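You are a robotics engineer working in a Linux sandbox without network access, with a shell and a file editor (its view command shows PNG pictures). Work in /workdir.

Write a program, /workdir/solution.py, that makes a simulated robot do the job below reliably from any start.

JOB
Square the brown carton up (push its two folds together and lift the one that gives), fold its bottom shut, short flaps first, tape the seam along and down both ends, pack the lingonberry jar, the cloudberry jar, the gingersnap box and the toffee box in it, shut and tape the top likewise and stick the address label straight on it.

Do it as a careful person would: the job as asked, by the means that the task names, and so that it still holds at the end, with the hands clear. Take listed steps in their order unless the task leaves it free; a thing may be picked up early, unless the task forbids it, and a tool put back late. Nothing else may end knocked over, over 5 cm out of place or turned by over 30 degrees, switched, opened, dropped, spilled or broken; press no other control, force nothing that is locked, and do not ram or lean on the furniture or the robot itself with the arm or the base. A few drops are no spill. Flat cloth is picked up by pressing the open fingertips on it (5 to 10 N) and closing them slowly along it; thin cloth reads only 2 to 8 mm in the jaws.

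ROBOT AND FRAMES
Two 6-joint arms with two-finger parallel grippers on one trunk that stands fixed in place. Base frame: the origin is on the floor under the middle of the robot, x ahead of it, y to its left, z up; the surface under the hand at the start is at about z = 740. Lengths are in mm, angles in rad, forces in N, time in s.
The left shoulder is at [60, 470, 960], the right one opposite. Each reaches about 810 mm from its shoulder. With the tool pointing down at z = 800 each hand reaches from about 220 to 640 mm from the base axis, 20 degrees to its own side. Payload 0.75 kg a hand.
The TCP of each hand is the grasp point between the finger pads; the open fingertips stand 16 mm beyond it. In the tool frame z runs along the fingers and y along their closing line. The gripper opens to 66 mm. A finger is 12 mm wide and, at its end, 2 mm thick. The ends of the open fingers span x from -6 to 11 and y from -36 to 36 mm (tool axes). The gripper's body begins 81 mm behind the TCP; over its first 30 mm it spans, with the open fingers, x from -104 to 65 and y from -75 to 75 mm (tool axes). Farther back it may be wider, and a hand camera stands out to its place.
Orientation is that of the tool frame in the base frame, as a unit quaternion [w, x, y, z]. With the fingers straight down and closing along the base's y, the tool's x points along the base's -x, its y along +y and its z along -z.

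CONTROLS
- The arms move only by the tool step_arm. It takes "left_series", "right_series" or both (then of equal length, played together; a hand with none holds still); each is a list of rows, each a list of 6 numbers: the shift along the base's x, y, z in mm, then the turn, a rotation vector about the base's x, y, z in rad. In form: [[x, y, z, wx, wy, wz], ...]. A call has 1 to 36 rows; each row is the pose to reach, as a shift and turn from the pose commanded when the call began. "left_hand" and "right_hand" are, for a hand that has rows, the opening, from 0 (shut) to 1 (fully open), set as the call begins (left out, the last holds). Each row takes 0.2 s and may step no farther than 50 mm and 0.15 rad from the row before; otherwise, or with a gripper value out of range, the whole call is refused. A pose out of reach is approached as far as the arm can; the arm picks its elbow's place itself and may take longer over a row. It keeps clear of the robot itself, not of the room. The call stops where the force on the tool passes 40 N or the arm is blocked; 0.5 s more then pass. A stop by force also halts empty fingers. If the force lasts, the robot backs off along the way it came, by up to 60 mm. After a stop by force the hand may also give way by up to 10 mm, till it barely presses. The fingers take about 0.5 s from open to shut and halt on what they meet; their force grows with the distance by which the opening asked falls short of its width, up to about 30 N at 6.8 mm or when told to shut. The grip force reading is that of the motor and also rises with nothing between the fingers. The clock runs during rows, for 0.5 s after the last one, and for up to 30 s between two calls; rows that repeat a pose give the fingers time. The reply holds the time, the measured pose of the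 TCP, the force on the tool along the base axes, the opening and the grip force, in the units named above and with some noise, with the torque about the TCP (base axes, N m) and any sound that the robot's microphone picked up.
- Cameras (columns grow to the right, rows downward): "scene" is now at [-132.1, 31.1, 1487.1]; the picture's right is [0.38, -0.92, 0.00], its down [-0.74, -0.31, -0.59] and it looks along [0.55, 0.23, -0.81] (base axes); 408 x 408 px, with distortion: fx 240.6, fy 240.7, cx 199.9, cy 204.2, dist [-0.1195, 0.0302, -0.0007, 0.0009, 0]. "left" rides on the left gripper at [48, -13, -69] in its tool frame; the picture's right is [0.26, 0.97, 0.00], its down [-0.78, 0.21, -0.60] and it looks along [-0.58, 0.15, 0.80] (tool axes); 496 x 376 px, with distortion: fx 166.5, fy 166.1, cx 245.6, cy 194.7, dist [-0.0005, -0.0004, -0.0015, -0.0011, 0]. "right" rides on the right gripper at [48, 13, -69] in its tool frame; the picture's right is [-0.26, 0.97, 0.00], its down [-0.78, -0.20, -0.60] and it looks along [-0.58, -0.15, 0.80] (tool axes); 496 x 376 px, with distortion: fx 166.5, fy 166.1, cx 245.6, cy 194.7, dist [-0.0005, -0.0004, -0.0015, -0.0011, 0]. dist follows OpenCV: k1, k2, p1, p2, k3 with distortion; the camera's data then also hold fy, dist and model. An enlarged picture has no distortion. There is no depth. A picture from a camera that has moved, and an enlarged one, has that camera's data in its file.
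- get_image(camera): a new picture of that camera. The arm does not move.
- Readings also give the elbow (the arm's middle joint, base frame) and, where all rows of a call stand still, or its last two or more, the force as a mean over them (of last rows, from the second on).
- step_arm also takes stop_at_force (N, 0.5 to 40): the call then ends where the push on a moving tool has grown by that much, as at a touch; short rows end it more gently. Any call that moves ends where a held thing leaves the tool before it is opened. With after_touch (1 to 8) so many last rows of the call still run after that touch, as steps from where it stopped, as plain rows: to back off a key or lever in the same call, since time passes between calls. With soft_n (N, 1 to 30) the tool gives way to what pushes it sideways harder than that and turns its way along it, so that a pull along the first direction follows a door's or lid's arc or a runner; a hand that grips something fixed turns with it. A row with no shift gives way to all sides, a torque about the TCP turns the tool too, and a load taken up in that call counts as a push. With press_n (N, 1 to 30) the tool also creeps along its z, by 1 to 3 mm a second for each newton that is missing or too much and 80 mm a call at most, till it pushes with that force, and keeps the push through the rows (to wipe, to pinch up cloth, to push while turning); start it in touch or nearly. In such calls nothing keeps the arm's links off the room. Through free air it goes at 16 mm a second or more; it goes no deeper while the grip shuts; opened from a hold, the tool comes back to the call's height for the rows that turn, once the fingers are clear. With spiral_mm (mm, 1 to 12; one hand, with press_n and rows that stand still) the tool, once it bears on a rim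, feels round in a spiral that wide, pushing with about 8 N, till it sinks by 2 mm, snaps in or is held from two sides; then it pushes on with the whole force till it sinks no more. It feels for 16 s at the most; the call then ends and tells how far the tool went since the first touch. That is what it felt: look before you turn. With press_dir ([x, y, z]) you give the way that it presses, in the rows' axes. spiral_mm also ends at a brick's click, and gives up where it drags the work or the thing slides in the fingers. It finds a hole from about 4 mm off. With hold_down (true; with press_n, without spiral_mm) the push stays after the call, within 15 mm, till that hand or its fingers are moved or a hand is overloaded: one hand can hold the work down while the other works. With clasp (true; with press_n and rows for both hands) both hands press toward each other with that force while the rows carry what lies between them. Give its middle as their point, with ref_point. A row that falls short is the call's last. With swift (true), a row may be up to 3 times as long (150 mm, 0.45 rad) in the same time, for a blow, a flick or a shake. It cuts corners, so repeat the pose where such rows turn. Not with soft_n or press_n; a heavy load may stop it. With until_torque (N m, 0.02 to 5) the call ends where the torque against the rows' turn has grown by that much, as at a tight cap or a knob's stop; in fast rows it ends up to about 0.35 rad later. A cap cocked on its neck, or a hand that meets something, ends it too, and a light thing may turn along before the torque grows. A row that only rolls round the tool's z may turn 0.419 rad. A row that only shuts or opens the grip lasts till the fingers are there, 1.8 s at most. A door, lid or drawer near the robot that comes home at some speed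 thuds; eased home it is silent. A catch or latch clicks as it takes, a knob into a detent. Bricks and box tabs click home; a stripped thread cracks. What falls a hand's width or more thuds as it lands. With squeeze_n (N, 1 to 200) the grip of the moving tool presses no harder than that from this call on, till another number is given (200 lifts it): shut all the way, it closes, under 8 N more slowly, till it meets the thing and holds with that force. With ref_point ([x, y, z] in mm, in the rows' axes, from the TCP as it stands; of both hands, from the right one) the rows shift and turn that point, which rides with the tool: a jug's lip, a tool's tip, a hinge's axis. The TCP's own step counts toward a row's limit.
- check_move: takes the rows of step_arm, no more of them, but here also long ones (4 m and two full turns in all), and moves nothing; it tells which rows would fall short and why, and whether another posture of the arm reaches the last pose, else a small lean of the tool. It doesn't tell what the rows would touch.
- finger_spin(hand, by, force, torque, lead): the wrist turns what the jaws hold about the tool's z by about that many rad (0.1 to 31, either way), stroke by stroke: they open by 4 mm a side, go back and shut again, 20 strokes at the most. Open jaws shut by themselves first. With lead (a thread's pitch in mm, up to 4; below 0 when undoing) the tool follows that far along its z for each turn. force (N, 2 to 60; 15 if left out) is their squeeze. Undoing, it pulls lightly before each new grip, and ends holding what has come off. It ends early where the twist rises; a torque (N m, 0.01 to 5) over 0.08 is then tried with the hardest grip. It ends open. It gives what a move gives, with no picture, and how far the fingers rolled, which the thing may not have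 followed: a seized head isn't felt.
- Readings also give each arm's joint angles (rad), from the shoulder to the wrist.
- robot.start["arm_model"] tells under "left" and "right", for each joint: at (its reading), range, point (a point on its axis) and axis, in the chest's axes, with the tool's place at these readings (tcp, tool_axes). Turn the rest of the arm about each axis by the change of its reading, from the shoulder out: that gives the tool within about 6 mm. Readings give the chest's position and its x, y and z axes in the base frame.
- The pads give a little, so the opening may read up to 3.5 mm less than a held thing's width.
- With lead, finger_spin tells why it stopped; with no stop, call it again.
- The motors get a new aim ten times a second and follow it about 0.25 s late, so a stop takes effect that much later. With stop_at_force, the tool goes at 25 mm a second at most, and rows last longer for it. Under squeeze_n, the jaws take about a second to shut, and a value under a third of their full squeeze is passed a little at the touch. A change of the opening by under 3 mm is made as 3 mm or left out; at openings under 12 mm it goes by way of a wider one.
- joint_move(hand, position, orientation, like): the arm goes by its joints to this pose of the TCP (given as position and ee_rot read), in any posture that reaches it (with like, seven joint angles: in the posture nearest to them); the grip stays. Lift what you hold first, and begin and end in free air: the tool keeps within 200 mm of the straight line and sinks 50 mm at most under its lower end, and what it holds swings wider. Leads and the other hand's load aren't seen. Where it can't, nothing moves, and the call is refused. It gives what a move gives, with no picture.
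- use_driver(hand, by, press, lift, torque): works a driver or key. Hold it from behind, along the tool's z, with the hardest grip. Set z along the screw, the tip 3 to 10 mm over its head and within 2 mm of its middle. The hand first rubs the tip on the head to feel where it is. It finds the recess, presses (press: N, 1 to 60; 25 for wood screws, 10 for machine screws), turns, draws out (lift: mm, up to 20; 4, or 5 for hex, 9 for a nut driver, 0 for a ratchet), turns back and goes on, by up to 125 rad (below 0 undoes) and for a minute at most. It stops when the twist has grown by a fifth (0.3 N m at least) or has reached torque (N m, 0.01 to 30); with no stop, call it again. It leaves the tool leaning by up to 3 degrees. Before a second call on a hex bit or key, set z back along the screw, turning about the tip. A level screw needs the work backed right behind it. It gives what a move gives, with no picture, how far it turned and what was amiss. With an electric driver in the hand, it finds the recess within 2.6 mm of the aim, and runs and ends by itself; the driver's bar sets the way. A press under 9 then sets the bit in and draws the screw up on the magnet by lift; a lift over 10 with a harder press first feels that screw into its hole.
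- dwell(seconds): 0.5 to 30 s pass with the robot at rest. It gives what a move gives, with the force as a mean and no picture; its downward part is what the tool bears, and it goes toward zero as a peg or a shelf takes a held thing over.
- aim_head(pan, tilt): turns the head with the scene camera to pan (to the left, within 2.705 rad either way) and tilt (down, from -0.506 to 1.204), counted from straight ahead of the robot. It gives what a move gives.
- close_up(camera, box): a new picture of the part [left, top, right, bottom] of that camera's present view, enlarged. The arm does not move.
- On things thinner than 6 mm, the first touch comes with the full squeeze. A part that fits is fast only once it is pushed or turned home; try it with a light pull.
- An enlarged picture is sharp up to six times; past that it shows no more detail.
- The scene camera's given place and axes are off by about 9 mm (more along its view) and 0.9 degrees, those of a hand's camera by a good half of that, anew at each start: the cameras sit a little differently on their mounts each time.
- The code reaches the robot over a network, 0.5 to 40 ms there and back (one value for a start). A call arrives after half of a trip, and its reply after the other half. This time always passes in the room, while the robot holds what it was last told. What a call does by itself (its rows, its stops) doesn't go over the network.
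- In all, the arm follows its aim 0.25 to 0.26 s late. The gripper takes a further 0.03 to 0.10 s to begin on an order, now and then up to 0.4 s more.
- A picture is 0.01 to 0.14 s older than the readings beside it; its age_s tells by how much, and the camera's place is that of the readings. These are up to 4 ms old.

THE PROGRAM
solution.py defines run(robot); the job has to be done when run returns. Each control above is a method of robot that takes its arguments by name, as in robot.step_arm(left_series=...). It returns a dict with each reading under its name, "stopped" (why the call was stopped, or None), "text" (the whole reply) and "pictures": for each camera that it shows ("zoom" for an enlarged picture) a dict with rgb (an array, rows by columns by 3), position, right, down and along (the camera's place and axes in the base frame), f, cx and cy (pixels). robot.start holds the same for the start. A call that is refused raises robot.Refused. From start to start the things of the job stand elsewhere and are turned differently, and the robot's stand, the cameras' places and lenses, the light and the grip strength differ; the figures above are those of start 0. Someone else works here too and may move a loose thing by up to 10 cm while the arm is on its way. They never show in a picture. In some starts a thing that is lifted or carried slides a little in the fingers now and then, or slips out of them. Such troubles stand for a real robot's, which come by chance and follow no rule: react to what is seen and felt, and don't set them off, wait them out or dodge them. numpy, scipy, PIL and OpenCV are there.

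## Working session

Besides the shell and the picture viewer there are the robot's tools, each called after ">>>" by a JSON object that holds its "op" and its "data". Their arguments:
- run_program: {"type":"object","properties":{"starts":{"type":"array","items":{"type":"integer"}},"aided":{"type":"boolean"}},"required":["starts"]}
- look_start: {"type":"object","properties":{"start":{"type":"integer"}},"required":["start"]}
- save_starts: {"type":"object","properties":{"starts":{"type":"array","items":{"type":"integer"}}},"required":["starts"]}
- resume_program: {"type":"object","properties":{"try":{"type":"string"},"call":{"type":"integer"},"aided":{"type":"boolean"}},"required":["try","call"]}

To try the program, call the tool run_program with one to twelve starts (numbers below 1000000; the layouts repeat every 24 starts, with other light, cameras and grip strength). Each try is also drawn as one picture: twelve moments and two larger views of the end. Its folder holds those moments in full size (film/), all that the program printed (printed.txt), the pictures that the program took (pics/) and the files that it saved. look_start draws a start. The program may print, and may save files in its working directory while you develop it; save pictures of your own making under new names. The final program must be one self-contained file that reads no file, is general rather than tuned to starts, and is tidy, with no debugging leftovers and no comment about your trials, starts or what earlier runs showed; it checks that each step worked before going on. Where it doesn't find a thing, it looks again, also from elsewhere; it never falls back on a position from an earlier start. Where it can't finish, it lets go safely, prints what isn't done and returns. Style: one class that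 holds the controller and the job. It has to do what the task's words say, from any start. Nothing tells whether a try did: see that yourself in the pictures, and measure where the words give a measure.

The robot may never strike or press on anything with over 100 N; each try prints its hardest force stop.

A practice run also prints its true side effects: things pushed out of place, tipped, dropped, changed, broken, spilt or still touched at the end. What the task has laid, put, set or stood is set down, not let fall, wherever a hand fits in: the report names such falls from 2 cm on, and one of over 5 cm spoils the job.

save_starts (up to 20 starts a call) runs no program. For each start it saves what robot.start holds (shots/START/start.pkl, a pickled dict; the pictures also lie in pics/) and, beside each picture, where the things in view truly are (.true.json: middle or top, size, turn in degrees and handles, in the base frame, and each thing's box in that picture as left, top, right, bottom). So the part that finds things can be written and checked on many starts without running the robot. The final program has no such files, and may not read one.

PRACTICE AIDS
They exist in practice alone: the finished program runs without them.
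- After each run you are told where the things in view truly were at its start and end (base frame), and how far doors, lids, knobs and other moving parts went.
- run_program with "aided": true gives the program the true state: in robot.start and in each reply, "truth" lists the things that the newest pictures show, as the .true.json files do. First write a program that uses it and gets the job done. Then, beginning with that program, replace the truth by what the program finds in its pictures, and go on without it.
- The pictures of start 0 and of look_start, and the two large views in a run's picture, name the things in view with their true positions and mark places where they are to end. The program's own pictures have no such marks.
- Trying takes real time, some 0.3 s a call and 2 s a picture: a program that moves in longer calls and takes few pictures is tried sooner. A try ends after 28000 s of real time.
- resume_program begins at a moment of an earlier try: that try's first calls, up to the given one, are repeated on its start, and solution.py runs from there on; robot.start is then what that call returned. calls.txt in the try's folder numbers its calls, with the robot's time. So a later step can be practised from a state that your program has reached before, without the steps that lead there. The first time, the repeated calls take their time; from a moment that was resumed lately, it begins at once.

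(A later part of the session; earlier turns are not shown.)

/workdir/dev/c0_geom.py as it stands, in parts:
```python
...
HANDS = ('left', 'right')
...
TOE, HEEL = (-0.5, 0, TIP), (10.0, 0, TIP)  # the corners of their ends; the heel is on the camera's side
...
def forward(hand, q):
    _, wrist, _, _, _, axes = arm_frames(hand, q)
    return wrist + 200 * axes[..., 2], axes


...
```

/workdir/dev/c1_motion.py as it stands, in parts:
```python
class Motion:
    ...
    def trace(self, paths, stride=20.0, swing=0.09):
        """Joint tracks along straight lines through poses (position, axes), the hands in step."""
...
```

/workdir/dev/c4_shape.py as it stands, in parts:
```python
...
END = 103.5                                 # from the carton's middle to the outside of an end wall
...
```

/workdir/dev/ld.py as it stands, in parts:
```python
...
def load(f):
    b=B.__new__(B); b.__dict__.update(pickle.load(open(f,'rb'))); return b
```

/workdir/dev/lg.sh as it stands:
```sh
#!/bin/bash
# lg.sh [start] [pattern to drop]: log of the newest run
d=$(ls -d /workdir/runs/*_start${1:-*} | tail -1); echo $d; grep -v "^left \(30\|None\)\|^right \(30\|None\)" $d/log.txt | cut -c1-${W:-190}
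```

>>> {"op": "run_program", "data": {"starts": [101,104,98,110], "aided": true}}

```text
start 101: the program ran to its end; ended at 764 s after 424 calls; force stops 5, the hardest at 44 N; side effects: none; picture: runs/087_start101/film.png
truly, at the start (base frame, mm): brown carton middle [440.0, -160.0, 742.0], turned -99.0 degrees; lingonberry jar middle [428.0, 331.0, 781.0], turned -86.0 degrees; brown carton inside top [396.0, -153.0, 813.0], turned -99.0 degrees; cloudberry jar middle [435.0, 221.0, 781.0], turned -86.0 degrees; gingersnap box middle [342.0, 325.0, 768.0], turned -86.0 degrees; toffee box middle [349.0, 215.0, 765.0], turned -86.0 degrees; address label middle [534.0, 130.0, 815.0], turned -90.0 degrees; brown carton left bottom flap middle [363.0, -117.0, 748.0], turned to 0.0 degrees (shut 90.0, open 0.0); brown carton front bottom flap middle [355.0, -147.0, 742.0], turned to 0.0 degrees (shut 90.0, open 0.0); preserve board middle [390.0, 273.0, 744.0], turned -86.0 degrees; brown carton left wall middle [445.0, -130.0, 748.0], turned to 2.0 degrees (shut 90.0, open 0.0); brown carton left top flap middle [526.0, -142.0, 748.0], turned to 0.0 degrees (shut 90.0, open 0.0); label feeder middle [560.0, 130.0, 777.0], turned -90.0 degrees; brown carton back bottom flap middle [334.0, -285.0, 751.0], turned to 0.0 degrees (shut 90.0, open 0.0); brown carton front top flap middle [526.0, -173.0, 742.0], turned to 0.0 degrees (shut 90.0, open 0.0); brown carton back wall middle [419.0, -298.0, 751.0], turned to 178.0 degrees (shut 90.0, open 0.0)
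truly, at the end (base frame, mm): brown carton middle [418.0, -95.0, 792.0], turned -52.0 degrees; lingonberry jar middle [428.0, 331.0, 781.0], turned -86.0 degrees; brown carton inside top [361.0, -138.0, 748.0], turned -52.0 degrees; cloudberry jar middle [435.0, 221.0, 781.0], turned -86.0 degrees; gingersnap box middle [322.0, 85.0, 765.0], turned 104.0 degrees; toffee box middle [349.0, 215.0, 765.0], turned -86.0 degrees; address label middle [534.0, 130.0, 815.0], turned -90.0 degrees; brown carton left wall middle [300.0, -59.0, 792.0], turned to 88.4 degrees (shut 90.0, open 0.0); brown carton left bottom flap middle [323.0, -87.0, 746.0], turned to 89.9 degrees (shut 90.0, open 0.0); brown carton left top flap middle [300.0, -59.0, 875.0], turned to 0.2 degrees (shut 90.0, open 0.0); brown carton front bottom flap middle [390.0, -116.0, 742.0], turned to 90.3 degrees (shut 90.0, open 0.0); brown carton back bottom flap middle [335.0, -163.0, 742.0], turned to 90.2 degrees (shut 90.0, open 0.0); brown carton front top flap middle [442.0, -76.0, 862.0], turned to -58.6 degrees (shut 90.0, open 0.0); brown carton back wall middle [307.0, -185.0, 792.0], turned to 91.6 degrees (shut 90.0, open 0.0); brown carton back top flap middle [281.0, -205.0, 858.0], turned to -65.4 degrees (shut 90.0, open 0.0); brown carton right bottom flap middle [402.0, -193.0, 748.0], turned to 93.4 degrees (shut 90.0, open 0.0)
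truly, parts that move: brown carton left bottom flap turns from 90 (shut) to 0 (open) degrees: 0 at the start, 0 to 143.6 on the way, 89.9 at the end; brown carton front bottom flap turns from 90 (shut) to 0 (open) degrees: 0 at the start, -1.5 to 90.5 on the way, 90.3 at the end; brown carton left wall turns from 90 (shut) to 0 (open) degrees: 2 at the start, 2 to 135.1 on the way, 88.4 at the end; brown carton left top flap turns from 90 (shut) to 0 (open) degrees: 0 at the start, 0 to 0.2 on the way, 0.2 at the end; brown carton back bottom flap turns from 90 (shut) to 0 (open) degrees: 0 at the start, -1.5 to 90.6 on the way, 90.2 at the end; brown carton front top flap turns from 90 (shut) to 0 (open) degrees: 0 at the start, -102.8 to 2.7 on the way, -58.6 at the end; brown carton back wall turns from 90 (shut) to 0 (open) degrees: 178 at the start, 45 to 178 on the way, 91.6 at the end; brown carton back top flap turns from 90 (shut) to 0 (open) degrees: 0 at the start, -113.7 to 4.2 on the way, -65.4 at the end
EXC KeyError('mishaps') [('run', 2539), ('run', 2557), ('run', 1906), ('do_job', 1892), ('let_everything_go', 2515)]

start 104: the program ran to its end; ended at 708 s after 366 calls; force stops 0; side effects: none; picture: runs/087_start104/film.png
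truly, at the start (base frame, mm): lingonberry jar middle [321.0, 153.0, 781.0], turned 87.0 degrees; brown carton inside top [398.0, -134.0, 813.0], turned -89.0 degrees; cloudberry jar middle [327.0, 263.0, 781.0], turned 87.0 degrees; gingersnap box middle [408.0, 148.0, 768.0], turned 87.0 degrees; toffee box middle [414.0, 258.0, 765.0], turned 87.0 degrees; address label middle [518.0, 76.0, 815.0], turned -84.0 degrees; brown carton left bottom flap middle [360.0, -105.0, 748.0], turned to 0.0 degrees (shut 90.0, open 0.0); brown carton front bottom flap middle [356.0, -135.0, 742.0], turned to 0.0 degrees (shut 90.0, open 0.0); brown carton left wall middle [442.0, -103.0, 748.0], turned to 2.0 degrees (shut 90.0, open 0.0); preserve board middle [366.0, 206.0, 744.0], turned 87.0 degrees; brown carton back bottom flap middle [359.0, -275.0, 751.0], turned to 0.0 degrees (shut 90.0, open 0.0); brown carton left top flap middle [524.0, -102.0, 748.0], turned to 0.0 degrees (shut 90.0, open 0.0); brown carton back wall middle [445.0, -273.0, 751.0], turned to 178.0 degrees (shut 90.0, open 0.0); brown carton front top flap middle [529.0, -132.0, 742.0], turned to 0.0 degrees (shut 90.0, open 0.0); label feeder middle [544.0, 79.0, 777.0], turned -84.0 degrees
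truly, at the end (base frame, mm): brown carton middle [412.0, -100.0, 792.0], turned -53.0 degrees; lingonberry jar middle [321.0, 153.0, 781.0], turned 87.0 degrees; brown carton inside top [355.0, -143.0, 748.0], turned -53.0 degrees; cloudberry jar middle [327.0, 263.0, 781.0], turned 87.0 degrees; gingersnap box middle [388.0, -197.0, 767.0], turned 33.0 degrees; toffee box middle [381.0, 208.0, 765.0], turned 87.0 degrees; address label middle [518.0, 77.0, 815.0], turned -84.0 degrees; blue tape gun middle [423.0, -534.0, 769.0], turned -3.0 degrees; brown carton right top flap middle [419.0, -227.0, 875.0], turned to -0.8 degrees (shut 90.0, open 0.0); brown carton back top flap middle [276.0, -211.0, 858.0], turned to -65.5 degrees (shut 90.0, open 0.0); brown carton right wall middle [418.0, -227.0, 792.0], turned to 87.2 degrees (shut 90.0, open 0.0); brown carton back wall middle [302.0, -191.0, 792.0], turned to 92.8 degrees (shut 90.0, open 0.0)
truly, parts that move: brown carton left bottom flap turns from 90 (shut) to 0 (open) degrees: 0 at the start, 0 to 152.9 on the way, 89.8 at the end; brown carton front bottom flap turns from 90 (shut) to 0 (open) degrees: 0 at the start, -1.8 to 90.4 on the way, 90.2 at the end; brown carton left wall turns from 90 (shut) to 0 (open) degrees: 2 at the start, 2 to 135.1 on the way, 87.2 at the end; brown carton back bottom flap turns from 90 (shut) to 0 (open) degrees: 0 at the start, -1.5 to 90.4 on the way, 90 at the end; brown carton left top flap turns from 90 (shut) to 0 (open) degrees: 0 at the start, 0 to 1.1 on the way, 1.1 at the end; brown carton back wall turns from 90 (shut) to 0 (open) degrees: 178 at the start, 45 to 178 on the way, 92.8 at the end; brown carton front top flap turns from 90 (shut) to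 0 (open) degrees: 0 at the start, -104.7 to 10.8 on the way, -59.8 at the end; brown carton right bottom flap turns from 90 (shut) to 0 (open) degrees: -0 at the start, -2.9 to 158.1 on the way, 89.8 at the end
EXC KeyError('mishaps') [('run', 2539), ('run', 2557), ('run', 1906), ('do_job', 1892), ('let_everything_go', 2515)]

start 98: the program ran to its end; ended at 936 s after 487 calls; force stops 2, the hardest at 40 N; side effects: parcel lingonberry is still touched; picture: runs/087_start98/film.png
truly, at the start (base frame, mm): brown carton middle [416.0, -94.0, 742.0], turned -120.0 degrees; lingonberry jar middle [385.0, 278.0, 781.0], turned -95.0 degrees; brown carton inside top [377.0, -72.0, 813.0], turned -120.0 degrees; cloudberry jar middle [376.0, 168.0, 781.0], turned -95.0 degrees; gingersnap box middle [298.0, 285.0, 768.0], turned -95.0 degrees; toffee box middle [290.0, 175.0, 765.0], turned -95.0 degrees; address label middle [508.0, 156.0, 815.0], turned -106.0 degrees; preserve board middle [339.0, 226.0, 744.0], turned -95.0 degrees; label feeder middle [533.0, 149.0, 777.0], turned -106.0 degrees; brown carton left bottom flap middle [360.0, -26.0, 748.0], turned to 0.0 degrees (shut 90.0, open 0.0); brown carton front bottom flap middle [341.0, -50.0, 742.0], turned to 0.0 degrees (shut 90.0, open 0.0); brown carton back bottom flap middle [270.0, -171.0, 751.0], turned to 0.0 degrees (shut 90.0, open 0.0); brown carton left wall middle [431.0, -68.0, 748.0], turned to 2.0 degrees (shut 90.0, open 0.0); brown carton back wall middle [345.0, -215.0, 751.0], turned to 178.0 degrees (shut 90.0, open 0.0); brown carton left top flap middle [502.0, -110.0, 748.0], turned to 0.0 degrees (shut 90.0, open 0.0); brown carton front top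 flap middle [490.0, -138.0, 742.0], turned to 0.0 degrees (shut 90.0, open 0.0)
truly, at the end (base frame, mm): brown carton middle [417.0, -103.0, 792.0], turned -53.0 degrees; lingonberry jar middle [261.0, 8.0, 834.0], turned -163.0 degrees; brown carton inside top [360.0, -146.0, 748.0], turned -53.0 degrees; cloudberry jar middle [376.0, 168.0, 781.0], turned -95.0 degrees; gingersnap box middle [390.0, -194.0, 767.0], turned 35.0 degrees; toffee box middle [347.0, -87.0, 765.0], turned 37.0 degrees; address label middle [508.0, 156.0, 815.0], turned -106.0 degrees; brown carton left top flap middle [299.0, -65.0, 875.0], turned to 1.1 degrees (shut 90.0, open 0.0); brown carton left wall middle [298.0, -65.0, 792.0], turned to 90.3 degrees (shut 90.0, open 0.0); brown carton left bottom flap middle [320.0, -93.0, 746.0], turned to 89.9 degrees (shut 90.0, open 0.0); brown carton front top flap middle [442.0, -84.0, 861.0], turned to -59.1 degrees (shut 90.0, open 0.0); brown carton back wall middle [302.0, -189.0, 792.0], turned to 89.7 degrees (shut 90.0, open 0.0); brown carton back top flap middle [276.0, -208.0, 858.0], turned to -65.3 degrees (shut 90.0, open 0.0); brown carton front bottom flap middle [389.0, -124.0, 742.0], turned to 90.3 degrees (shut 90.0, open 0.0); brown carton back bottom flap middle [331.0, -167.0, 742.0], turned to 90.1 degrees (shut 90.0, open 0.0); preserve board middle [339.0, 227.0, 744.0], turned -95.0 degrees
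truly, parts that move: brown carton left bottom flap turns from 90 (shut) to 0 (open) degrees: 0 at the start, 0 to 143.7 on the way, 89.9 at the end; brown carton front bottom flap turns from 90 (shut) to 0 (open) degrees: 0 at the start, -1.5 to 90.8 on the way, 90.3 at the end; brown carton back bottom flap turns from 90 (shut) to 0 (open) degrees: 0 at the start, -1.5 to 90.6 on the way, 90.1 at the end; brown carton left wall turns from 90 (shut) to 0 (open) degrees: 2 at the start, 2 to 135.1 on the way, 90.3 at the end; brown carton back wall turns from 90 (shut) to 0 (open) degrees: 178 at the start, 45 to 178 on the way, 89.7 at the end; brown carton left top flap turns from 90 (shut) to 0 (open) degrees: 0 at the start, 0 to 1.1 on the way, 1.1 at the end; brown carton front top flap turns from 90 (shut) to 0 (open) degrees: 0 at the start, -103.7 to 3.7 on the way, -59.1 at the end; brown carton back top flap turns from 90 (shut) to 0 (open) degrees: 0 at the start, -113.8 to 4.1 on the way, -65.3 at the end
EXC KeyError('mishaps') [('run', 2539), ('run', 2557), ('run', 1906), ('do_job', 1892), ('let_everything_go', 2515)]

start 110: the program ran to its end; ended at 1441 s after 714 calls; force stops 0; side effects: parcel front top is still touched; parcel gun is still touched; picture: runs/087_start110/film.png
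truly, at the start (base frame, mm): brown carton middle [413.0, -78.0, 742.0], turned -80.0 degrees; lingonberry jar middle [403.0, 296.0, 781.0], turned -87.0 degrees; brown carton inside top [369.0, -85.0, 813.0], turned -80.0 degrees; cloudberry jar middle [409.0, 186.0, 781.0], turned -87.0 degrees; gingersnap box middle [317.0, 292.0, 768.0], turned -87.0 degrees; toffee box middle [322.0, 182.0, 765.0], turned -87.0 degrees; address label middle [529.0, 271.0, 815.0], turned -111.0 degrees; brown carton left bottom flap middle [327.0, -62.0, 748.0], turned to 0.0 degrees (shut 90.0, open 0.0); brown carton front bottom flap middle [328.0, -92.0, 742.0], turned to 0.0 degrees (shut 90.0, open 0.0); brown carton left wall middle [408.0, -48.0, 748.0], turned to 2.0 degrees (shut 90.0, open 0.0); label feeder middle [553.0, 262.0, 777.0], turned -111.0 degrees; brown carton back bottom flap middle [352.0, -230.0, 751.0], turned to 0.0 degrees (shut 90.0, open 0.0); preserve board middle [364.0, 239.0, 744.0], turned -87.0 degrees; brown carton back wall middle [437.0, -216.0, 751.0], turned to 178.0 degrees (shut 90.0, open 0.0); brown carton left top flap middle [490.0, -35.0, 748.0], turned to 0.0 degrees (shut 90.0, open 0.0); brown carton front top flap middle [499.0, -64.0, 742.0], turned to 0.0 degrees (shut 90.0, open 0.0)
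truly, at the end (base frame, mm): brown carton middle [430.0, -89.0, 792.0], turned -47.0 degrees; cloudberry jar middle [358.0, -158.0, 776.0], turned 126.0 degrees; address label middle [529.0, 271.0, 815.0], turned -111.0 degrees; brown carton front top flap middle [404.0, -113.0, 843.0], turned to 90.3 degrees (shut 90.0, open 0.0); blue tape gun middle [267.0, 30.0, 905.0], turned -66.0 degrees; brown carton back top flap middle [356.0, -167.0, 843.0], turned to 90.2 degrees (shut 90.0, open 0.0); brown carton right top flap middle [424.0, -189.0, 839.0], turned to 90.0 degrees (shut 90.0, open 0.0); brown carton left top flap middle [336.0, -91.0, 839.0], turned to 90.0 degrees (shut 90.0, open 0.0); brown carton right wall middle [449.0, -215.0, 792.0], turned to 87.2 degrees (shut 90.0, open 0.0); brown carton back wall middle [330.0, -191.0, 792.0], turned to 92.8 degrees (shut 90.0, open 0.0); brown carton left wall middle [310.0, -66.0, 792.0], turned to 87.2 degrees (shut 90.0, open 0.0); preserve board middle [364.0, 239.0, 744.0], turned -87.0 degrees; parcel leaflet middle [775.0, -58.0, 873.0], turned -100.0 degrees; label feeder middle [553.0, 262.0, 777.0], turned -111.0 degrees
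truly, parts that move: brown carton left bottom flap turns from 90 (shut) to 0 (open) degrees: 0 at the start, 0 to 154.1 on the way, 89.7 at the end; brown carton front bottom flap turns from 90 (shut) to 0 (open) degrees: 0 at the start, -1.5 to 90.6 on the way, 90 at the end; brown carton left wall turns from 90 (shut) to 0 (open) degrees: 2 at the start, 2 to 135 on the way, 87.2 at the end; brown carton back bottom flap turns from 90 (shut) to 0 (open) degrees: 0 at the start, -1.8 to 90.6 on the way, 90 at the end; brown carton back wall turns from 90 (shut) to 0 (open) degrees: 178 at the start, 45 to 178 on the way, 92.8 at the end; brown carton left top flap turns from 90 (shut) to 0 (open) degrees: 0 at the start, 0 to 136 on the way, 90 at the end; brown carton front top flap turns from 90 (shut) to 0 (open) degrees: 0 at the start, -105.9 to 90.7 on the way, 90.3 at the end; brown carton back top flap turns from 90 (shut) to 0 (open) degrees: 0 at the start, -110.9 to 90.5 on the way, 90.2 at the end
EXC KeyError('mishaps') [('run', 2539), ('run', 2557), ('run', 1906), ('do_job', 1892), ('let_everything_go', 2515)]
```

```bash
cd /workdir/dev; W=150 ./lg.sh 110 | grep -v "dwell\|^ties" | head -150
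```

```text
/workdir/runs/087_start110
missing []
== 42 drag 60s cpu 26
56 89s carton 450 0.61 [454. -75.] -79 lean 2 [-6. -1.  3.  1.] | err [0. 3.] 0 tilt 0 lean 2 [0. 0. 0. 0.]
== 56 square_up 89s cpu 26
85   opened [0.26, 0.22, 0.26, 0.48, 0.36]  err [ 3. -3.] -8 tilt 0 lean 35 [0. 0. 0. 0.]
94 146s carton 450 0.63 [ 483. -155.] -65 lean 86 [ 0. -2.  2. -0.] | err [1. 2.] 1 tilt 0 lean 86 [0. 0. 0. 0.]
== 94 stand_up 146s cpu 27
110 208s carton 450 0.59 [ 333. -152.] -65 lean 85 [-0.  1.  2. -1.] | err [2. 4.] -0 tilt 90 lean 85 [ 1. -0.  1.  0.]
== 110 stand_up 208s cpu 59
   pick carry the carton 6 1
122 230s carton 450 0.61 [362. -99.] -51 lean 85 [-0.  0.  2. -1.] | err [1. 3.] 0 tilt 90 lean 84 [ 1. -0.  1.  0.]
== 122 fold_short_flaps 230s cpu 61
132 257s carton 450 0.66 [360. -96.] -53 lean 87 [-2. 99. -2. 97.] | err [2. 2.] -0 tilt 90 lean 87 [-1. 97. -1. 96.]
== 132 fold_long_flaps 257s cpu 62
147 294s carton 450 0.56 [351. -98.] -53 lean 87 [48. 96. 54. 92.] | err [1. 2.] -0 tilt 90 lean 87 [49. 94. 53. 90.]
== 147 tape 294s cpu 63
148    see15 gun 0.82 [ 395. -421.] [0. 2. 0.] 1 tilt 0
151    confirm gun 0.42 [ 394. -422.] [-1.  0.  0.] 1 tilt 0
157   grasp 0.53 turn -1 err [ 1. -5. 13.] w 21.7
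REFUSED joint_move it found no way there; nothing moved
168   grasp 0.59 turn 4 err [-1. -3.  1.] w 21.7
  >> 210 heard: snap
211   grasp 0.68 turn 5 err [ 1. -6.  2.] w 21.7
216   grasp 0.61 turn 0 err [ 2. -1.  0.] w 21.7
223    see15 gun 0.84 [ 386. -412.] [-1.  1.  0.] 0 tilt 0
224 459s carton 450 0.62 [352. -95.] -53 lean 87 [90. 90. 90. 90.] | err [0. 2.] 0 tilt 90 lean 87 [90. 94. 90. 91.]
== 225 roll_over 459s cpu 67
   pick turn the carton over 4 {'left': (30, 24), 'right': (90, 24)}
255 511s carton 450 0.70 [453. -61.] -70 lean 93 [ 3. -0.  0. -1.] | err [7. 0.] 0 tilt 180 lean 87 [1. 0. 1. 0.]
== 255 stand_up 511s cpu 71
271 546s carton 450 0.57 [ 361. -139.] -50 lean 93 [ 0. -0.  0. -1.] | err [2. 2.] -0 tilt 90 lean 93 [1. 0. 1. 0.]
== 271 splay 546s cpu 73
279 570s carton 450 0.59 [ 364. -141.] -52 lean 92 [-65.   1. -58.  -1.] | err [2. 3.] 1 tilt 90 lean 93 [-64.   0. -60.   0.]
== 279 pack 570s cpu 74
280    see15 ginger 0.75 [320. 288.] [-1. -2.  0.] 0 tilt 0
282    confirm ginger 0.61 [320. 284.] [-0. -5.  0.] 0 tilt 0
297    set ginger left [-201.   43.   20.] 142 tilt 0
299 609s carton 450 0.58 [ 363. -141.] -52 lean 92 [-65.   2. -58.  -1.] | err [2. 3.] 0 tilt 90 lean 93 [-64.   0. -60.   0.]
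== 299 pack 609s cpu 76
300    see15 ginger 0.81 [276.  43.] [ 1. -1.  0.] 0 tilt 0
302    confirm ginger 0.66 [277.  42.] [ 2. -2.  0.] 0 tilt 0
316    set ginger right [55. -8. 27.] -92 tilt 0
319 653s carton 450 0.60 [ 364. -141.] -52 lean 92 [-65.   2. -59.  -1.] | err [2. 3.] 1 tilt 90 lean 93 [-64.   0. -60.   0.]
== 319 pack 653s cpu 78
320    see15 toffee 0.82 [325. 178.] [ 1. -1.  0.] 0 tilt 0
322    confirm toffee 0.75 [325. 176.] [ 1. -3.  0.] 0 tilt 0
335    set toffee left [-205.   30.   17.] 12 tilt 0
338 697s carton 450 0.60 [ 364. -141.] -52 lean 92 [-65.   2. -59.  -1.] | err [2. 3.] 0 tilt 90 lean 93 [-64.   0. -60.   0.]
== 338 pack 697s cpu 81
339    see15 toffee 0.78 [263.  39.] [ 1. -0.  0.] 0 tilt 0
341    confirm toffee 0.71 [263.  39.] [ 1. -0.  0.] 0 tilt 0
353    set toffee right [-58.  27.  25.] -92 tilt 0
355 735s carton 450 0.60 [ 364. -141.] -52 lean 92 [-65.   1. -58.  -1.] | err [1. 3.] 1 tilt 90 lean 93 [-64.   0. -60.   0.]
== 355 pack 735s cpu 82
356    see15 lingon 0.91 [406. 291.] [-0. -1.  0.]  tilt 0
358    confirm lingon 0.59 [405. 292.] [-2. -1.  0.]  tilt 0
372    set lingon left [-189.    8.   33.] -101 tilt 0
374 766s carton 450 0.59 [ 364. -142.] -52 lean 92 [-65.   2. -58.  -1.] | err [2. 3.] 0 tilt 90 lean 93 [-64.   0. -60.   0.]
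== 374 pack 766s cpu 84
375    see15 lingon 0.86 [256.  12.] [ 2. -2.  0.]  tilt 0
377    confirm lingon 0.81 [255.  13.] [ 1. -1.  0.]  tilt 0
390    set lingon right [-4. 29. 37.] 109 tilt 0
393 811s carton 450 0.60 [ 364. -141.] -52 lean 92 [-65.   2. -58.  -1.] | err [2. 3.] 0 tilt 90 lean 93 [-64.   0. -60.   0.]
== 393 pack 811s cpu 86
394    see15 cloudb 0.84 [411. 181.] [ 0. -1.  0.]  tilt 0
396    confirm cloudb 0.57 [408. 183.] [-3.  1.  0.]  tilt 0
410    set cloudb left [-186.    9.   33.] -96 tilt 0
412 841s carton 450 0.58 [ 364. -141.] -52 lean 92 [-65.   1. -58.  -1.] | err [2. 3.] 0 tilt 90 lean 93 [-64.   0. -60.   0.]
== 412 pack 841s cpu 88
413    see15 cloudb 0.86 [259.  10.] [ 2. -2.  0.]  tilt 0
415    confirm cloudb 0.73 [260.   9.] [ 2. -3.  0.]  tilt 0
427    set cloudb right [ -5. -31.  37.] 173 tilt 0
429 876s carton 450 0.59 [ 364. -141.] -52 lean 92 [-65.   1. -58.  -1.] | err [2. 4.] 0 tilt 90 lean 93 [-64.   0. -60.   0.]
== 429 fold_short_flaps 876s cpu 89
439 902s carton 450 0.62 [ 363. -141.] -52 lean 92 [-65.  82. -57.  82.] | err [2. 3.] 0 tilt 90 lean 93 [-64.  80. -60.  80.]
== 439 fold_long_flaps 902s cpu 91
453 942s carton 450 0.48 [ 363. -138.] -50 lean 93 [41. 85. 48. 83.] | err [2. 2.] 1 tilt 90 lean 93 [41. 93. 47. 93.]
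== 453 tape 942s cpu 92
454    see15 gun 0.84 [ 386. -412.] [-1.  1.  0.] 0 tilt 0
   pick take the tape gun 8 (6, 0)
457    confirm gun 0.44 [ 386. -413.] [-1. -0.  0.] 0 tilt 0
463   grasp 0.58 turn -1 err [ 3. -4.  3.] w 21.9
REFUSED joint_move it found no way there; nothing moved
474   grasp 0.52 turn -6 err [-2. -2.  0.] w 21.9
Mishap: the tape does not take.
527   grasp 0.32 turn -27 err [ 2. -7. -0.] w 22.0
527   grasp 0.35 turn -30 err [-2. -7.  5.] w 22.0
  >> 528 heard: snap
REFUSED joint_move it found no way there; nothing moved
533   grasp 0.34 turn -27 err [ 13.   0. -15.] w 21.9
533   grasp 0.43 turn -32 err [ 8.  0. -6.] w 21.9
541    see15 gun 0.86 [ 387. -416.] [-1.  1.  0.] 1 tilt 0
542 1119s carton 450 0.57 [ 373. -144.] -50 lean 93 [90. 90. 90. 89.] | err [1. 1.] 0 tilt 90 lean 93 [90. 90. 90. 90.]
543    see15 gun 0.86 [ 387. -416.] [-0.  1.  0.] 1 tilt 0
544    see15 label 0.81 [532. 265.] [-0.  0.  0.] 1 tilt 0
== 544 tape 1119s cpu 95
545    see15 gun 0.86 [ 387. -416.] [-0.  1.  0.] 1 tilt 0
548    confirm gun 0.46 [ 387. -418.] [-1. -0.  0.] 1 tilt 0
556   grasp 0.52 turn -1 err [ 2. -3.  2.] w 22.0
REFUSED joint_move it found no way there; nothing moved
567   grasp 0.43 turn -2 err [-2. -1. -1.] w 21.9
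Mishap: the tape does not take.
629   grasp 0.59 turn -15 err [-1. -4.  2.] w 22.0
  >> 630 heard: snap
REFUSED joint_move it found no way there; nothing moved
635   grasp 0.55 turn -23 err [ 3. -1. -1.] w 21.9
642    see15 gun 0.86 [ 388. -420.] [1. 2. 0.] 0 tilt 0
643 1311s carton 450 0.57 [ 381. -147.] -48 lean 93 [90. 90. 90. 90.] | err [1. 2.] 0 tilt 90 lean 93 [90. 90. 90. 90.]
644    see15 gun 0.86 [ 388. -420.] [1. 2. 0.] 0 tilt 0
645    see15 label 0.81 [532. 265.] [-0.  0.  0.] 1 tilt 0
== 645 tape 1311s cpu 99
646    see15 gun 0.86 [ 388. -420.] [1. 2. 0.] 0 tilt 0
649    confirm gun 0.45 [ 387. -421.] [-0.  0.  0.] 0 tilt 0
657   grasp 0.48 turn -1 err [ 3. -4.  1.] w 22.2
REFUSED joint_move it found no way there; nothing moved
668   grasp 0.53 turn -8 err [-1. -4.  2.] w 21.9
Mishap: the tape does not take.
EXC KeyError('mishaps') [('run', 2539), ('run', 2557), ('run', 1906), ('do_job', 1892), ('let_everything_go', 2515)]
```

```bash
cd /workdir/dev; cat > lq.sh <<'EOF'
#!/bin/bash
# lq.sh START [N]: the log without what went well
d=$(ls -d /workdir/runs/*_start$1 | tail -1); python3 - $d/log.txt <<'PY' | tail -${2:-40} | cut -c1-${W:-170}
import sys,re
for l in open(sys.argv[1]):
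    l=l.rstrip()
    m=re.search(r'(carton 450|see15 \w+|confirm \w+|grasp) (0\.\d\d)',l)
    if m and float(m[2])>0.45 and 'tilt 9' not in l.replace('tilt 90','') and not re.search(r'turn -?[12]\d',l): continue
    if re.search(r'^ties|^missing \[\]|dwell|REFUSED joint|heard: snap|^END|opened|set \w+ left.*tilt 0',l): continue
    if l.startswith('=='): print(l.split()[2][:9]+'@'+l.split()[1],end=' '); continue
    print(l)
PY
EOF
chmod +x lq.sh; for s in 101 104 98; do ./lq.sh $s; echo; done
```

```text
drag@42 square_up@56    pick square the carton up 4 {'left': (-25, 62, 0), 'right': (-25, 62, 38)}
STOP 84 stopped in row 7 (left hand): the force on the tool passed its limit at 44 N (the readings
STOP 86 stopped in row 11 (right hand): the force on the tool passed its limit at 40 N (the readin
drag@94 square_up@107    pick square the carton up 4 {'left': (-25, 62, 0), 'right': (-25, 62, 38)}
STOP 138 stopped in row 5 (left hand): the force on the tool passed its limit at 40 N (the readings
square_up@148    pick square the carton up -2 {'left': (-25, 62, 0), 'right': (-25, 62, 38)}
STOP 176 stopped in row 7 (left hand): the force on the tool passed its limit at 40 N (the readings
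STOP 178 stopped in row 7 (right hand): the force on the tool passed its limit at 40 N (the reading
stand_up@186    way right 3.4s [-12 -21 106   0  96 -12] [11 37 87  8 51  1]
188   confirm 0.14  err [13. -0.] -5 tilt 3 lean 97 [0. 0. 0. 0.]
Mishap: the carton has been moved.
stand_up@203 205   confirm 0.15  err [26. -9.] 7 tilt 1 lean 93 [0. 0. 0. 0.]
Mishap: the carton has been moved.
stand_up@220    pick carry the carton 8 6
stand_up@233 fold_shor@244 fold_long@254    pick fold a long flap 9 ('left', 1, 0, 40)
tape@269 273    confirm gun 0.39 [ 423. -511.] [-1.  1.  0.] 0 tilt 0
STOP 338 stopped in row 12 (right hand): the held thing left the tool; the commanded pose is now th
345    see15 gun 0.13 [ 412. -495.] [  5. -70.   0.] 44 tilt 0
347    see150 gun 0.85 [ 408. -420.] [1. 4. 0.] 0 tilt 0
roll_over@349 375 662s carton 450 0.07 [ 404. -122.] -39 lean 94 [90. 90. 90. 90.] | err [ 66. -74.] 84 tilt 180 lean 88 [1. 0. 0. 0.]
377 662s carton 800 0.25 [513. -56.] -32 lean 90 [1. 2. 9. 2.] | err [-50. -20.] 92 tilt 180 lean 88 [1. 0. 0. 0.]
379 662s carton 1300 0.59 [ 501. -110.] -123 lean 91 [ 3. -1. -1. -1.] | err [ 2. -0.] 0 tilt 180 lean 88 [1. 0. 0. 0.]
stand_up@379 splay@391 pack@399 pack@415 Mishap: the hand has not got the gingersnap box.
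EXC KeyError('mishaps') [('run', 2539), ('run', 2557), ('run', 1906), ('do_job', 1892), ('let_everything_go', 2515)]

drag@42 drag@56 square_up@70    pick square the carton up -1 {'left': (-25, 62, 0), 'right': (-25, 62, 38)}
stand_up@106    pick carry the carton 6 6
stand_up@117 fold_shor@127 fold_long@137    pick fold a long flap 8 ('left', 1, 0, 40)
tape@152    pick take the tape gun 6 (6, 0)
  >> 166 right hand out of reach, approached as far as the arm can: row 8 (row 8: the arm can't take that pose from this posture; short by 9.0 mm and 0.087 rad)
   pick put the tape gun back 8 (6, 0)
roll_over@226 stand_up@258    way right 3.5s [-12 -21 106   0  96 -12] [ 30  20 119  -6  37  14]
260   confirm 0.15  err [39. -0.] 6 tilt 175 lean 87 [ 5.  2. 11.  0.]
Mishap: the carton has been moved.
stand_up@275 stand_up@285 splay@296 pack@304 pack@320 337    set ginger right [57. -8. 27.] 86 tilt 0
pack@340 Mishap: the hand has not got the toffee box.
360    see15 toffee 0.25 [404. 267.] [24. 54.  0.] 0 tilt 0
362    see150 toffee 0.81 [381. 212.] [ 1. -0.  0.] 0 tilt 0
pack@364 Mishap: there is no room to pass the toffee box on.
EXC KeyError('mishaps') [('run', 2539), ('run', 2557), ('run', 1906), ('do_job', 1892), ('let_everything_go', 2515)]

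drag@42 square_up@55    pick square the carton up 8 {'left': (-25, 62, 38), 'right': (25, 62, 0)}
STOP 81 stopped in row 8 (left hand): the force on the tool passed its limit at 40 N (the readings
91 159s carton 450 0.21 [508. -69.] -90 lean 0 [ 2. -3.  1.  5.] | err [-121.   36.] -33 tilt 0 lean 87 [0. 0. 0. 0.]
93 159s carton 800 0.61 [ 547. -189.] -56 lean 88 [-0. -1.  2.  0.] | err [1. 2.] 0 tilt 0 lean 87 [0. 0. 0. 0.]
stand_up@93 fold_shor@109 fold_long@119 tape@134 138    confirm gun 0.44 [ 419. -446.] [-1.  0.  0.] 1 tilt 0
STOP 188 stopped in row 3 (right hand): the force on the tool passed its limit at 40 N (the reading
Mishap: the tape does not take.
219   grasp 0.30 turn -4 err [ 10. -53.  44.] w 26.3
219   grasp 0.32 turn 49 err [ -24.  -53. -107.] w 26.3
tape@238 242    confirm gun 0.43 [ 414. -442.] [-1. -1.  0.] 0 tilt 0
300   grasp 0.38 turn -11 err [ -3. -26.  47.] w 23.1
300   grasp 0.38 turn -11 err [ -3. -26.  47.] w 23.1
roll_over@314    pick turn the carton over 5 {'left': (30, 33), 'right': (90, 33)}
339 662s carton 450 0.19 [ 406. -124.] -28 lean 90 [89. 90. 91. 89.] | err [  35. -130.] 91 tilt 180 lean 90 [ 1.  0.  0. -0.]
341 662s carton 800 0.62 [ 537. -154.] -118 lean 89 [ 2. -1.  1. -1.] | err [-1.  0.] 0 tilt 180 lean 90 [ 1.  0.  0. -0.]
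stand_up@341 splay@353 pack@361 pack@379 393    set ginger right [55. -7. 27.] 88 tilt 0
pack@396 pack@414 431    set toffee right [-57.  24.  25.] 90 tilt 0
pack@433 pack@450 Mishap: the right hand cannot reach [ 389. -123.  984.].
471    set lingon right [-187.   14.   33.] -110 tilt 0
pack@477 Mishap: the right hand cannot reach [ 389. -123.  984.].
EXC KeyError('mishaps') [('run', 2539), ('run', 2557), ('run', 1906), ('do_job', 1892), ('let_everything_go', 2515)]
```

```bash
cd /workdir/dev; cat tr.py tt.py; python3 mont.py ../runs/087_start110 4 380 's225_tape.png' 's52*_mishap.png' 's542_carton.png' 's71*_mishap.png'
```

```text
"""tr.py START hand from to: trace of the newest run"""
import sys,glob,pickle
from c0_geom import *
np.set_printoptions(precision=1, suppress=True, linewidth=170)
d=sorted(glob.glob('/workdir/runs/*_start%s*'%sys.argv[1]))[-1]
for e in pickle.load(open(d+'/trace.pkl','rb')):
    if int(sys.argv[3])<=e['n']<=int(sys.argv[4]) and e['name']!='get_image':
        o=[]
        for h in [h for h in HANDS if h[0] in sys.argv[2]]:
            a=e[h]; p,R=forward(h,a['q']); pa,Ra=forward(h,a['aim']); f=e['floor']; tip=p+R@TOE
            o+=[f[1].T@(tip-f[0]),'lag',f[1].T@(pa+Ra@TOE-tip),'F',(f[1].T@a['F']).round().astype(int)]
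            if 'q' in sys.argv[2]: o+=['dq',((a['aim']-a['q'])*1000).round().astype(int),np.degrees(a['q']).round().astype(int)]
        print(e['n'],*o,'STOP' if e['stop'] else '')
"""tt.py START from to: the roller along the tape"""
import sys,glob,pickle
from wt import *
d=sorted(glob.glob('/workdir/runs/*_start%s*'%sys.argv[1]))[-1]
G=[pickle.load(open(f,'rb')) for f in sorted(glob.glob(d+'/d*_grasp.pkl'))]; N=[int(f.split('/')[-1][1:4]) for f in sorted(glob.glob(d+'/d*_grasp.pkl'))]
for e in pickle.load(open(d+'/trace.pkl','rb')):
    if int(sys.argv[2])<=e['n']<=int(sys.argv[3]) and e['name']!='get_image' and e['right']['moved']:
        g=[x['true'] for x,n in zip(G,N) if n<=e['n']]; g=g[-1] if g else GUN_GRASP
        a=e['right']; loc=lambda q:relative(e['floor'],within(within(forward('right',q),g),(ROLLER,np.eye(3))))
        r,m=loc(a['q']),loc(a['aim'])
        print(e['n'],r[0],'push',r[0]-m[0],'lean %.0f'%math.degrees(math.atan2(r[1][0,0],-r[1][2,0])),'dq',((a['aim']-a['q'])*1000).round().astype(int),'F',(e['floor'][1].T@a['F']).round().astype(int),e.get('heard',''))
(1520, 380) 4
```

View /workdir/pics/m.png

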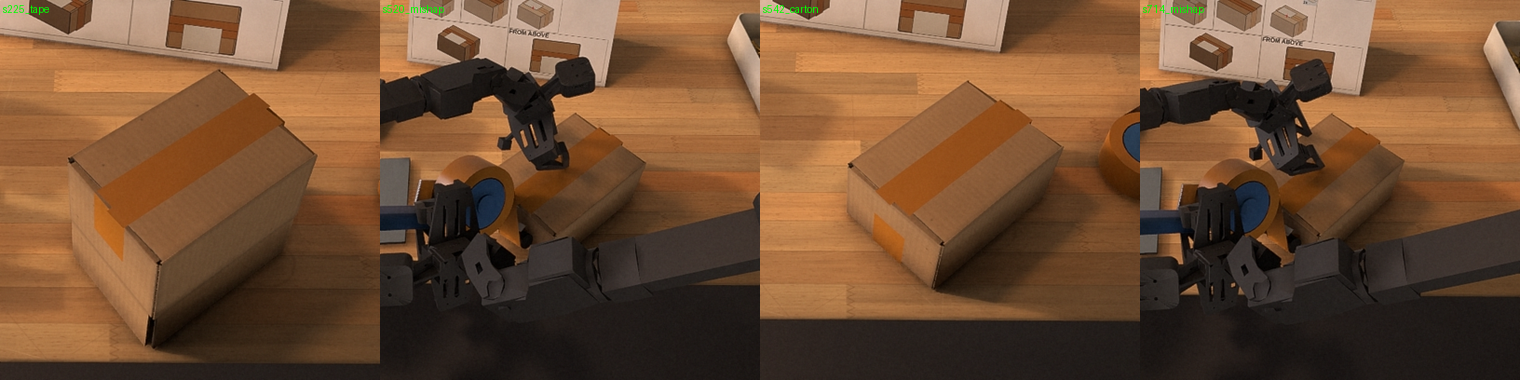

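```bash
cd /workdir/dev; W=150 ./lg.sh 101 | sed -n '3,30p' | grep -v STOP; python3 tr.py 101 lr 66 88;  W=150 ./lg.sh 104 | grep -A8 "== 340"
```

```text
missing []
== 42 drag 59s cpu 24
56 89s carton 450 0.61 [ 436. -158.] -90 lean 1 [-8. -3.  3.  2.] | err [1. 4.] 1 tilt 0 lean 2 [0. 0. 0. 0.]
== 56 square_up 89s cpu 24
   pick square the carton up 4 {'left': (-25, 62, 0), 'right': (-25, 62, 38)}
83   opened [0.29, 0.36, 0.29, 0.27, 0.26]  err [15. -2.] 1 tilt 13 lean 2 [0. 0. 0. 0.]
94 147s carton 450 0.58 [ 449. -136.] -90 lean 1 [-9. -4.  3.  2.] | err [0. 4.] 0 tilt 0 lean 2 [0. 0. 0. 0.]
== 94 drag 147s cpu 26
107 166s carton 450 0.58 [ 432. -157.] -89 lean 1 [-7. -3.  3.  2.] | err [0. 4.] 1 tilt 0 lean 2 [0. 0. 0. 0.]
== 107 square_up 166s cpu 26
   pick square the carton up 4 {'left': (-25, 62, 0), 'right': (-25, 62, 38)}
137   opened [0.29, 0.33, 0.27, 0.23, 0.24]  err [13. -1.] 1 tilt 13 lean 2 [0. 0. 0. 0.]
148 226s carton 450 0.64 [ 436. -160.] -87 lean 1 [-11.  -6.   3.   3.] | err [1. 5.] 0 tilt 0 lean 2 [0. 0. 0. 0.]
== 148 square_up 226s cpu 28
   pick square the carton up -2 {'left': (-25, 62, 0), 'right': (-25, 62, 38)}
175   opened [0.28, 0.31, 0.27, 0.23, 0.27]  err [11. -2.] 0 tilt 14 lean 2 [0. 0. 0. 0.]
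186 284s carton 450 0.48 [ 438. -259.] -85 lean 83 [-4. -4.  2.  2.] | err [-11.   2.] 1 tilt 0 lean 88 [0. 0. 0. 0.]
== 186 stand_up 284s cpu 30
   way right 3.4s [-12 -21 106   0  96 -12] [11 37 87  8 51  1]
188   confirm 0.14  err [13. -0.] -5 tilt 3 lean 97 [0. 0. 0. 0.]
Mishap: the carton has been moved.
197 310s carton 450 0.67 [ 436. -236.] -77 lean 88 [-0.  1.  1. -0.] | err [-1.  2.] 0 tilt 0 lean 88 [0. 0. 0. 0.]
198    see15 gun 0.86 [ 423. -510.] [-0.  2.  0.] 0 tilt 0
66 [-114.6  -23.3    4.3] lag [-1.  -1.7 -4.4] F [-9 -7  7] [251.5 -21.5   4.4] lag [ 0.5 -3.5 -2.4] F [  3 -12  18] 
67 [-114.6  -23.3    4.3] lag [-1.  -1.7 -6.4] F [-11  -8  10] [251.4 -21.3   4.4] lag [ 0.5 -3.7 -2.5] F [  4 -10  18] 
68 [-114.2  -23.4    6.8] lag [-1.4 -1.6 -5. ] F [15 14 -6] [250.9 -20.7   7. ] lag [ 1.  -4.3 -1. ] F [ 0  5 -8] 
69 [-104.   -20.     3.9] lag [ 4.  -5.  -2.1] F [-20 -14   6] [239.8 -23.2   6.1] lag [-4.8 -1.8 -0.1] F [ 6  8 -1] 
70 [-104.4  -18.7    4.2] lag [ 4.4 -6.3 -2.5] F [-20 -11   6] [238.9 -24.1   7.3] lag [-7.1 -0.9  0.9] F [ 8  6 -3] 
71 [-105.9  -17.3    4. ] lag [ 5.9 -7.7 -2.2] F [-18 -10   5] [237.6 -23.4   9.2] lag [-8.9 -1.6  0.5] F [11  7 -9] 
72 [-106.4  -15.7    4.6] lag [ 6.4 -9.3 -2.8] F [-19 -10   7] [236.4 -23.4  10.6] lag [-10.7  -1.6   1. ] F [13  9 -9] 
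73 [-107.7  -14.     4.5] lag [  7.7 -11.   -2.7] F [-19  -8   7] [235.3 -23.   11.2] lag [-12.8  -2.    1.7] F [15  7 -9] 
74 [-109.5  -12.3    3.2] lag [  9.5 -12.7  -1.4] F [-20  -6   8] [233.8 -23.9  11.6] lag [-14.4  -1.1   3.3] F [16  4 -8] 
75 [-110.2  -10.3    3.8] lag [ 10.2 -14.7  -2. ] F [-20  -6   8] [232.4 -23.7  14.2] lag [-16.3  -1.3   2.7] F [18  4 -7] 
76 [-111.9   -8.     3.7] lag [ 11.9 -17.   -1.9] F [-20  -5   9] [230.7 -23.4  15.1] lag [-17.7  -1.6   3.2] F [20  3 -6] 
77 [-113.1   -7.2    3.5] lag [ 13.1 -17.8  -1.7] F [-21  -4   9] [229.7 -22.5  17.4] lag [-20.   -2.5   2.7] F [21  1 -7] 
78 [-115.1   -4.4    3.4] lag [ 15.1 -20.6  -1.6] F [-21  -4  12] [228.3 -22.7  18.6] lag [-21.9  -2.3   3.4] F [23  2 -5] 
79 [-116.    -2.7    3.9] lag [ 16.  -22.3  -2.1] F [-22  -3  11] [226.2 -20.   22.1] lag [-23.1  -5.    2.1] F [25 -2 -6] 
80 [-117.7   -0.5    3.8] lag [ 17.7 -24.5  -2. ] F [-22  -2  12] [224.8 -18.1  22.7] lag [-24.9  -6.9   2.6] F [26 -2 -5] 
81 [-118.2   -0.7    3.5] lag [ 18.2 -24.3  -1.7] F [-21  -1  11] [224.  -17.2  23.5] lag [-24.1  -7.8   1.9] F [25 -1 -5] 
82 [-113.8   -1.2    4.8] lag [ 18.3 -23.8  -2.7] F [-10   8  12] [219.  -17.2  83.3] lag [-13.1  -7.8  -1.5] F [14 -3 -4] 
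84 [-104.8    2.2    4.6] lag [ 31.1 -27.2   1.5] F [2 3 1] [218.8 -13.9 115.2] lag [-23.8 -11.1   7.5] F [2 5 1] STOP
85 [-88.1   0.3  15.4] lag [ 14.4 -25.3  -9.3] F [-7 11  6] [210.8 -15.1 131.6] lag [-15.8  -9.9  -8.9] F [15 -3 -2] 
86 [-63.9   2.8  37.5] lag [  7.5 -27.8  10.4] F [ 1  2 -1] [193.2  -4.5 147.1] lag [-98.7 -20.5 -15.2] F [-2  0 -1] STOP
87 [-51.3 -21.   66. ] lag [ -5.1  -4.  -18.2] F [13 10 -7] [ 94.7 -21.5 140.3] lag [-0.2 -3.5 -8.4] F [ 2 -6  3] 
88 [-45.4 -20.6  93.8] lag [ -4.6  -4.4 -18.6] F [14 12 -8] [ 93.8 -23.6 132.6] lag [-1.6 -1.4 -7.1] F [1 2 5] 
== 340 pack 676s cpu 82
341    see15 toffee 0.81 [412. 262.] [-0. -0.  0.] 0 tilt 0
343    confirm toffee 0.55 [413. 263.] [1. 0. 0.] 0 tilt 0
Mishap: the hand has not got the toffee box.
357 705s carton 450 0.61 [ 363. -143.] -52 lean 93 [-67.   1. -58.   0.] | err [2. 2.] 0 tilt 90 lean 93 [-66.  -1. -60.   1.]
358    see15 gun 0.80 [ 431. -528.] [-0.  1.  0.] 0 tilt 0
359    see15 label 0.85 [520.  82.] [ 2. -1.  0.] 1 tilt 0
360    see15 toffee 0.25 [404. 267.] [24. 54.  0.] 0 tilt 0
362    see150 toffee 0.81 [381. 212.] [ 1. -0.  0.] 0 tilt 0
```

```bash
cd /workdir/dev; cat > mm.sh <<'EOF'
#!/bin/bash
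# mm.sh cols size START:glob ... : montage across the newest runs of starts
c=$1; s=$2; shift 2; a=()
for x in "$@"; do d=$(ls -d /workdir/runs/*_start${x%%:*} | tail -1); a+=("../$(basename $d)/${x#*:}.png"); done
python3 mont.py ../runs/087_start101 $c $s "${a[@]}"
EOF
chmod +x mm.sh; ./mm.sh 4 380 '101:s056*' '101:s085*' '101:s094*' '101:s188*' '104:s260*' '98:s082*' '98:s091*' '104:s343*'
```

```text
(1520, 760) 6
```

View /workdir/pics/m.png

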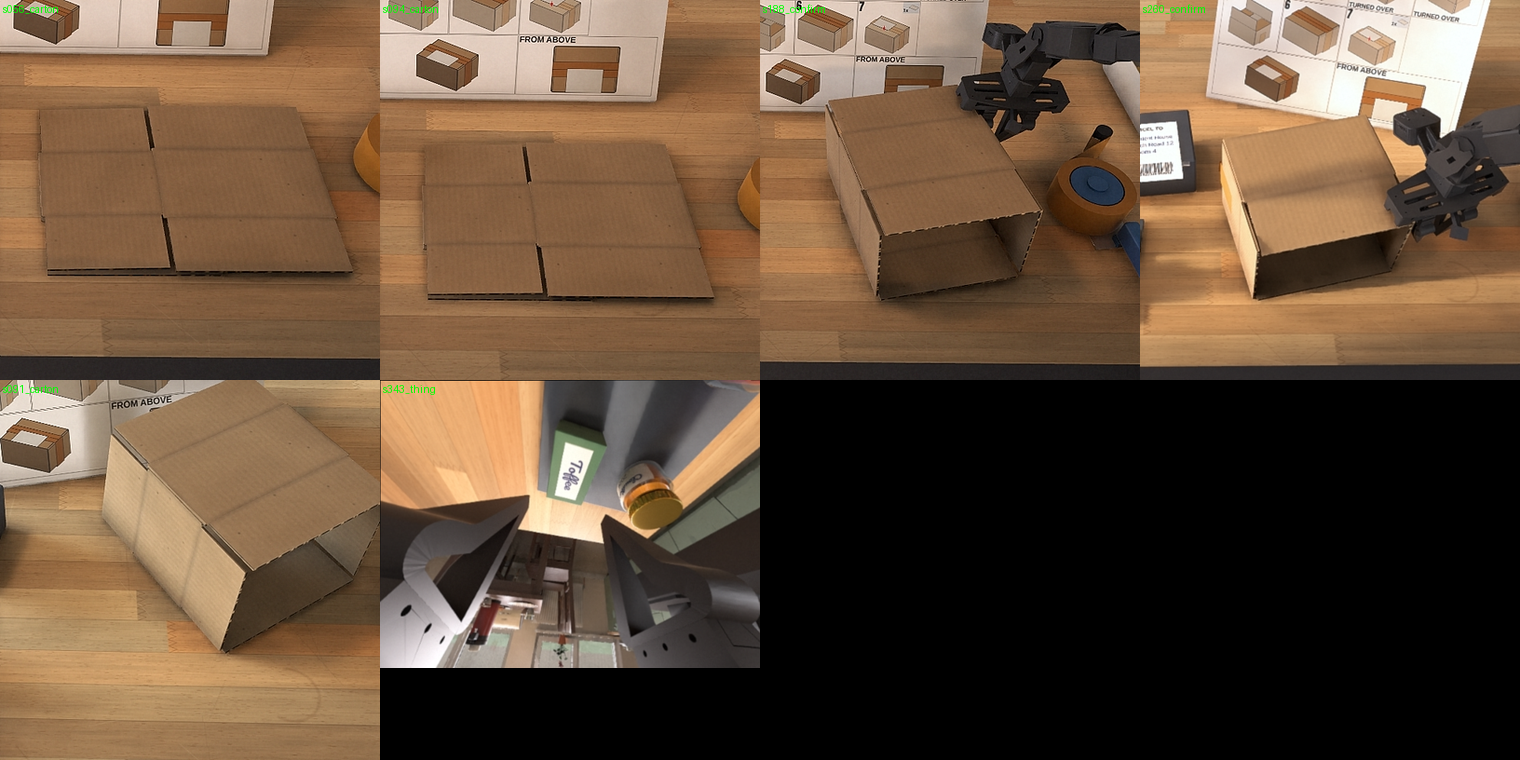

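```bash
cd /workdir/dev; cat > sq.py <<'EOF'
"""sq.py RUNGLOB: squeeze phases"""
import sys,glob,pickle
from c0_geom import *
np.set_printoptions(precision=1, suppress=True, linewidth=170)
for d in sorted(glob.glob('/workdir/runs/'+sys.argv[1])):
    try: T=pickle.load(open(d+'/trace.pkl','rb'))
    except Exception: continue
    seq=[]
    for e in T:
        if e['name']!='step_arm' or e['floor'] is None: continue
        f=e['floor']; o={}
        for h in HANDS:
            p,R=forward(h,e[h]['q']); pa,Ra=forward(h,e[h]['aim']); o[h]=(f[1].T@(p+R@TOE-f[0]),f[1].T@(pa+Ra@TOE-p-R@TOE),math.degrees(math.asin(-R[2,2])),f[1].T@e[h]['F'],math.degrees(math.asin(-Ra[2,2])))
        l,r=o['left'],o['right']
        if l[0][2]<14 and l[0][0]<-70 and r[0][0]>200 and r[0][2]<60 and abs(l[3][0])+abs(r[3][0])>12 and l[0][0]-r[0][0]>-350 and e['right']['w']<5: seq.append((e['n'],l,r))
    groups=[]
    for s in seq:
        if groups and s[0]-groups[-1][-1][0]<4: groups[-1].append(s)
        else: groups.append([s])
    for g in groups:
        reach=[np.linalg.norm(r[0]-l[0]) for n,l,r in g]; k=max([i for i in range(len(g)) if reach[i]>reach[min(2,len(g)-1)]-3.5]); n,l,r=g[k]; _,l0,r0=g[0]
        print(d[-12:],n,'gave' if k<len(g)-1 else '----','reach %.0f>%.0f'%(reach[k],reach[-1]),'F %.0f %.0f'%(l[3][0],r[3][0]),'dipL %.0f>%.0f R %.0f>%.0f'%(l[4],l[2],r[4],r[2]),'z0 %.1f %.1f z %.1f %.1f'%(l0[0][2],r0[0][2],l[0][2],r[0][2]),'y %.0f %.0f'%(l[0][1],r[0][1]))
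EOF
python3 sq.py '0[78]*' | tail -50
```

```text
Traceback (most recent call last):
  File "/workdir/dev/sq.py", line 13, in <module>
    p,R=forward(h,e[h]['q']); pa,Ra=forward(h,e[h]['aim']); o[h]=(f[1].T@(p+R@TOE-f[0]),f[1].T@(pa+Ra@TOE-p-R@TOE),math.degrees(math.asin(-R[2,2])),f[1].T@e[h]['F'],math.degrees(math.asin(-Ra[2,2])))
                                                                                                                                                                                  ~~~~~~~~~^^^^^^^^^^
ValueError: math domain error
```

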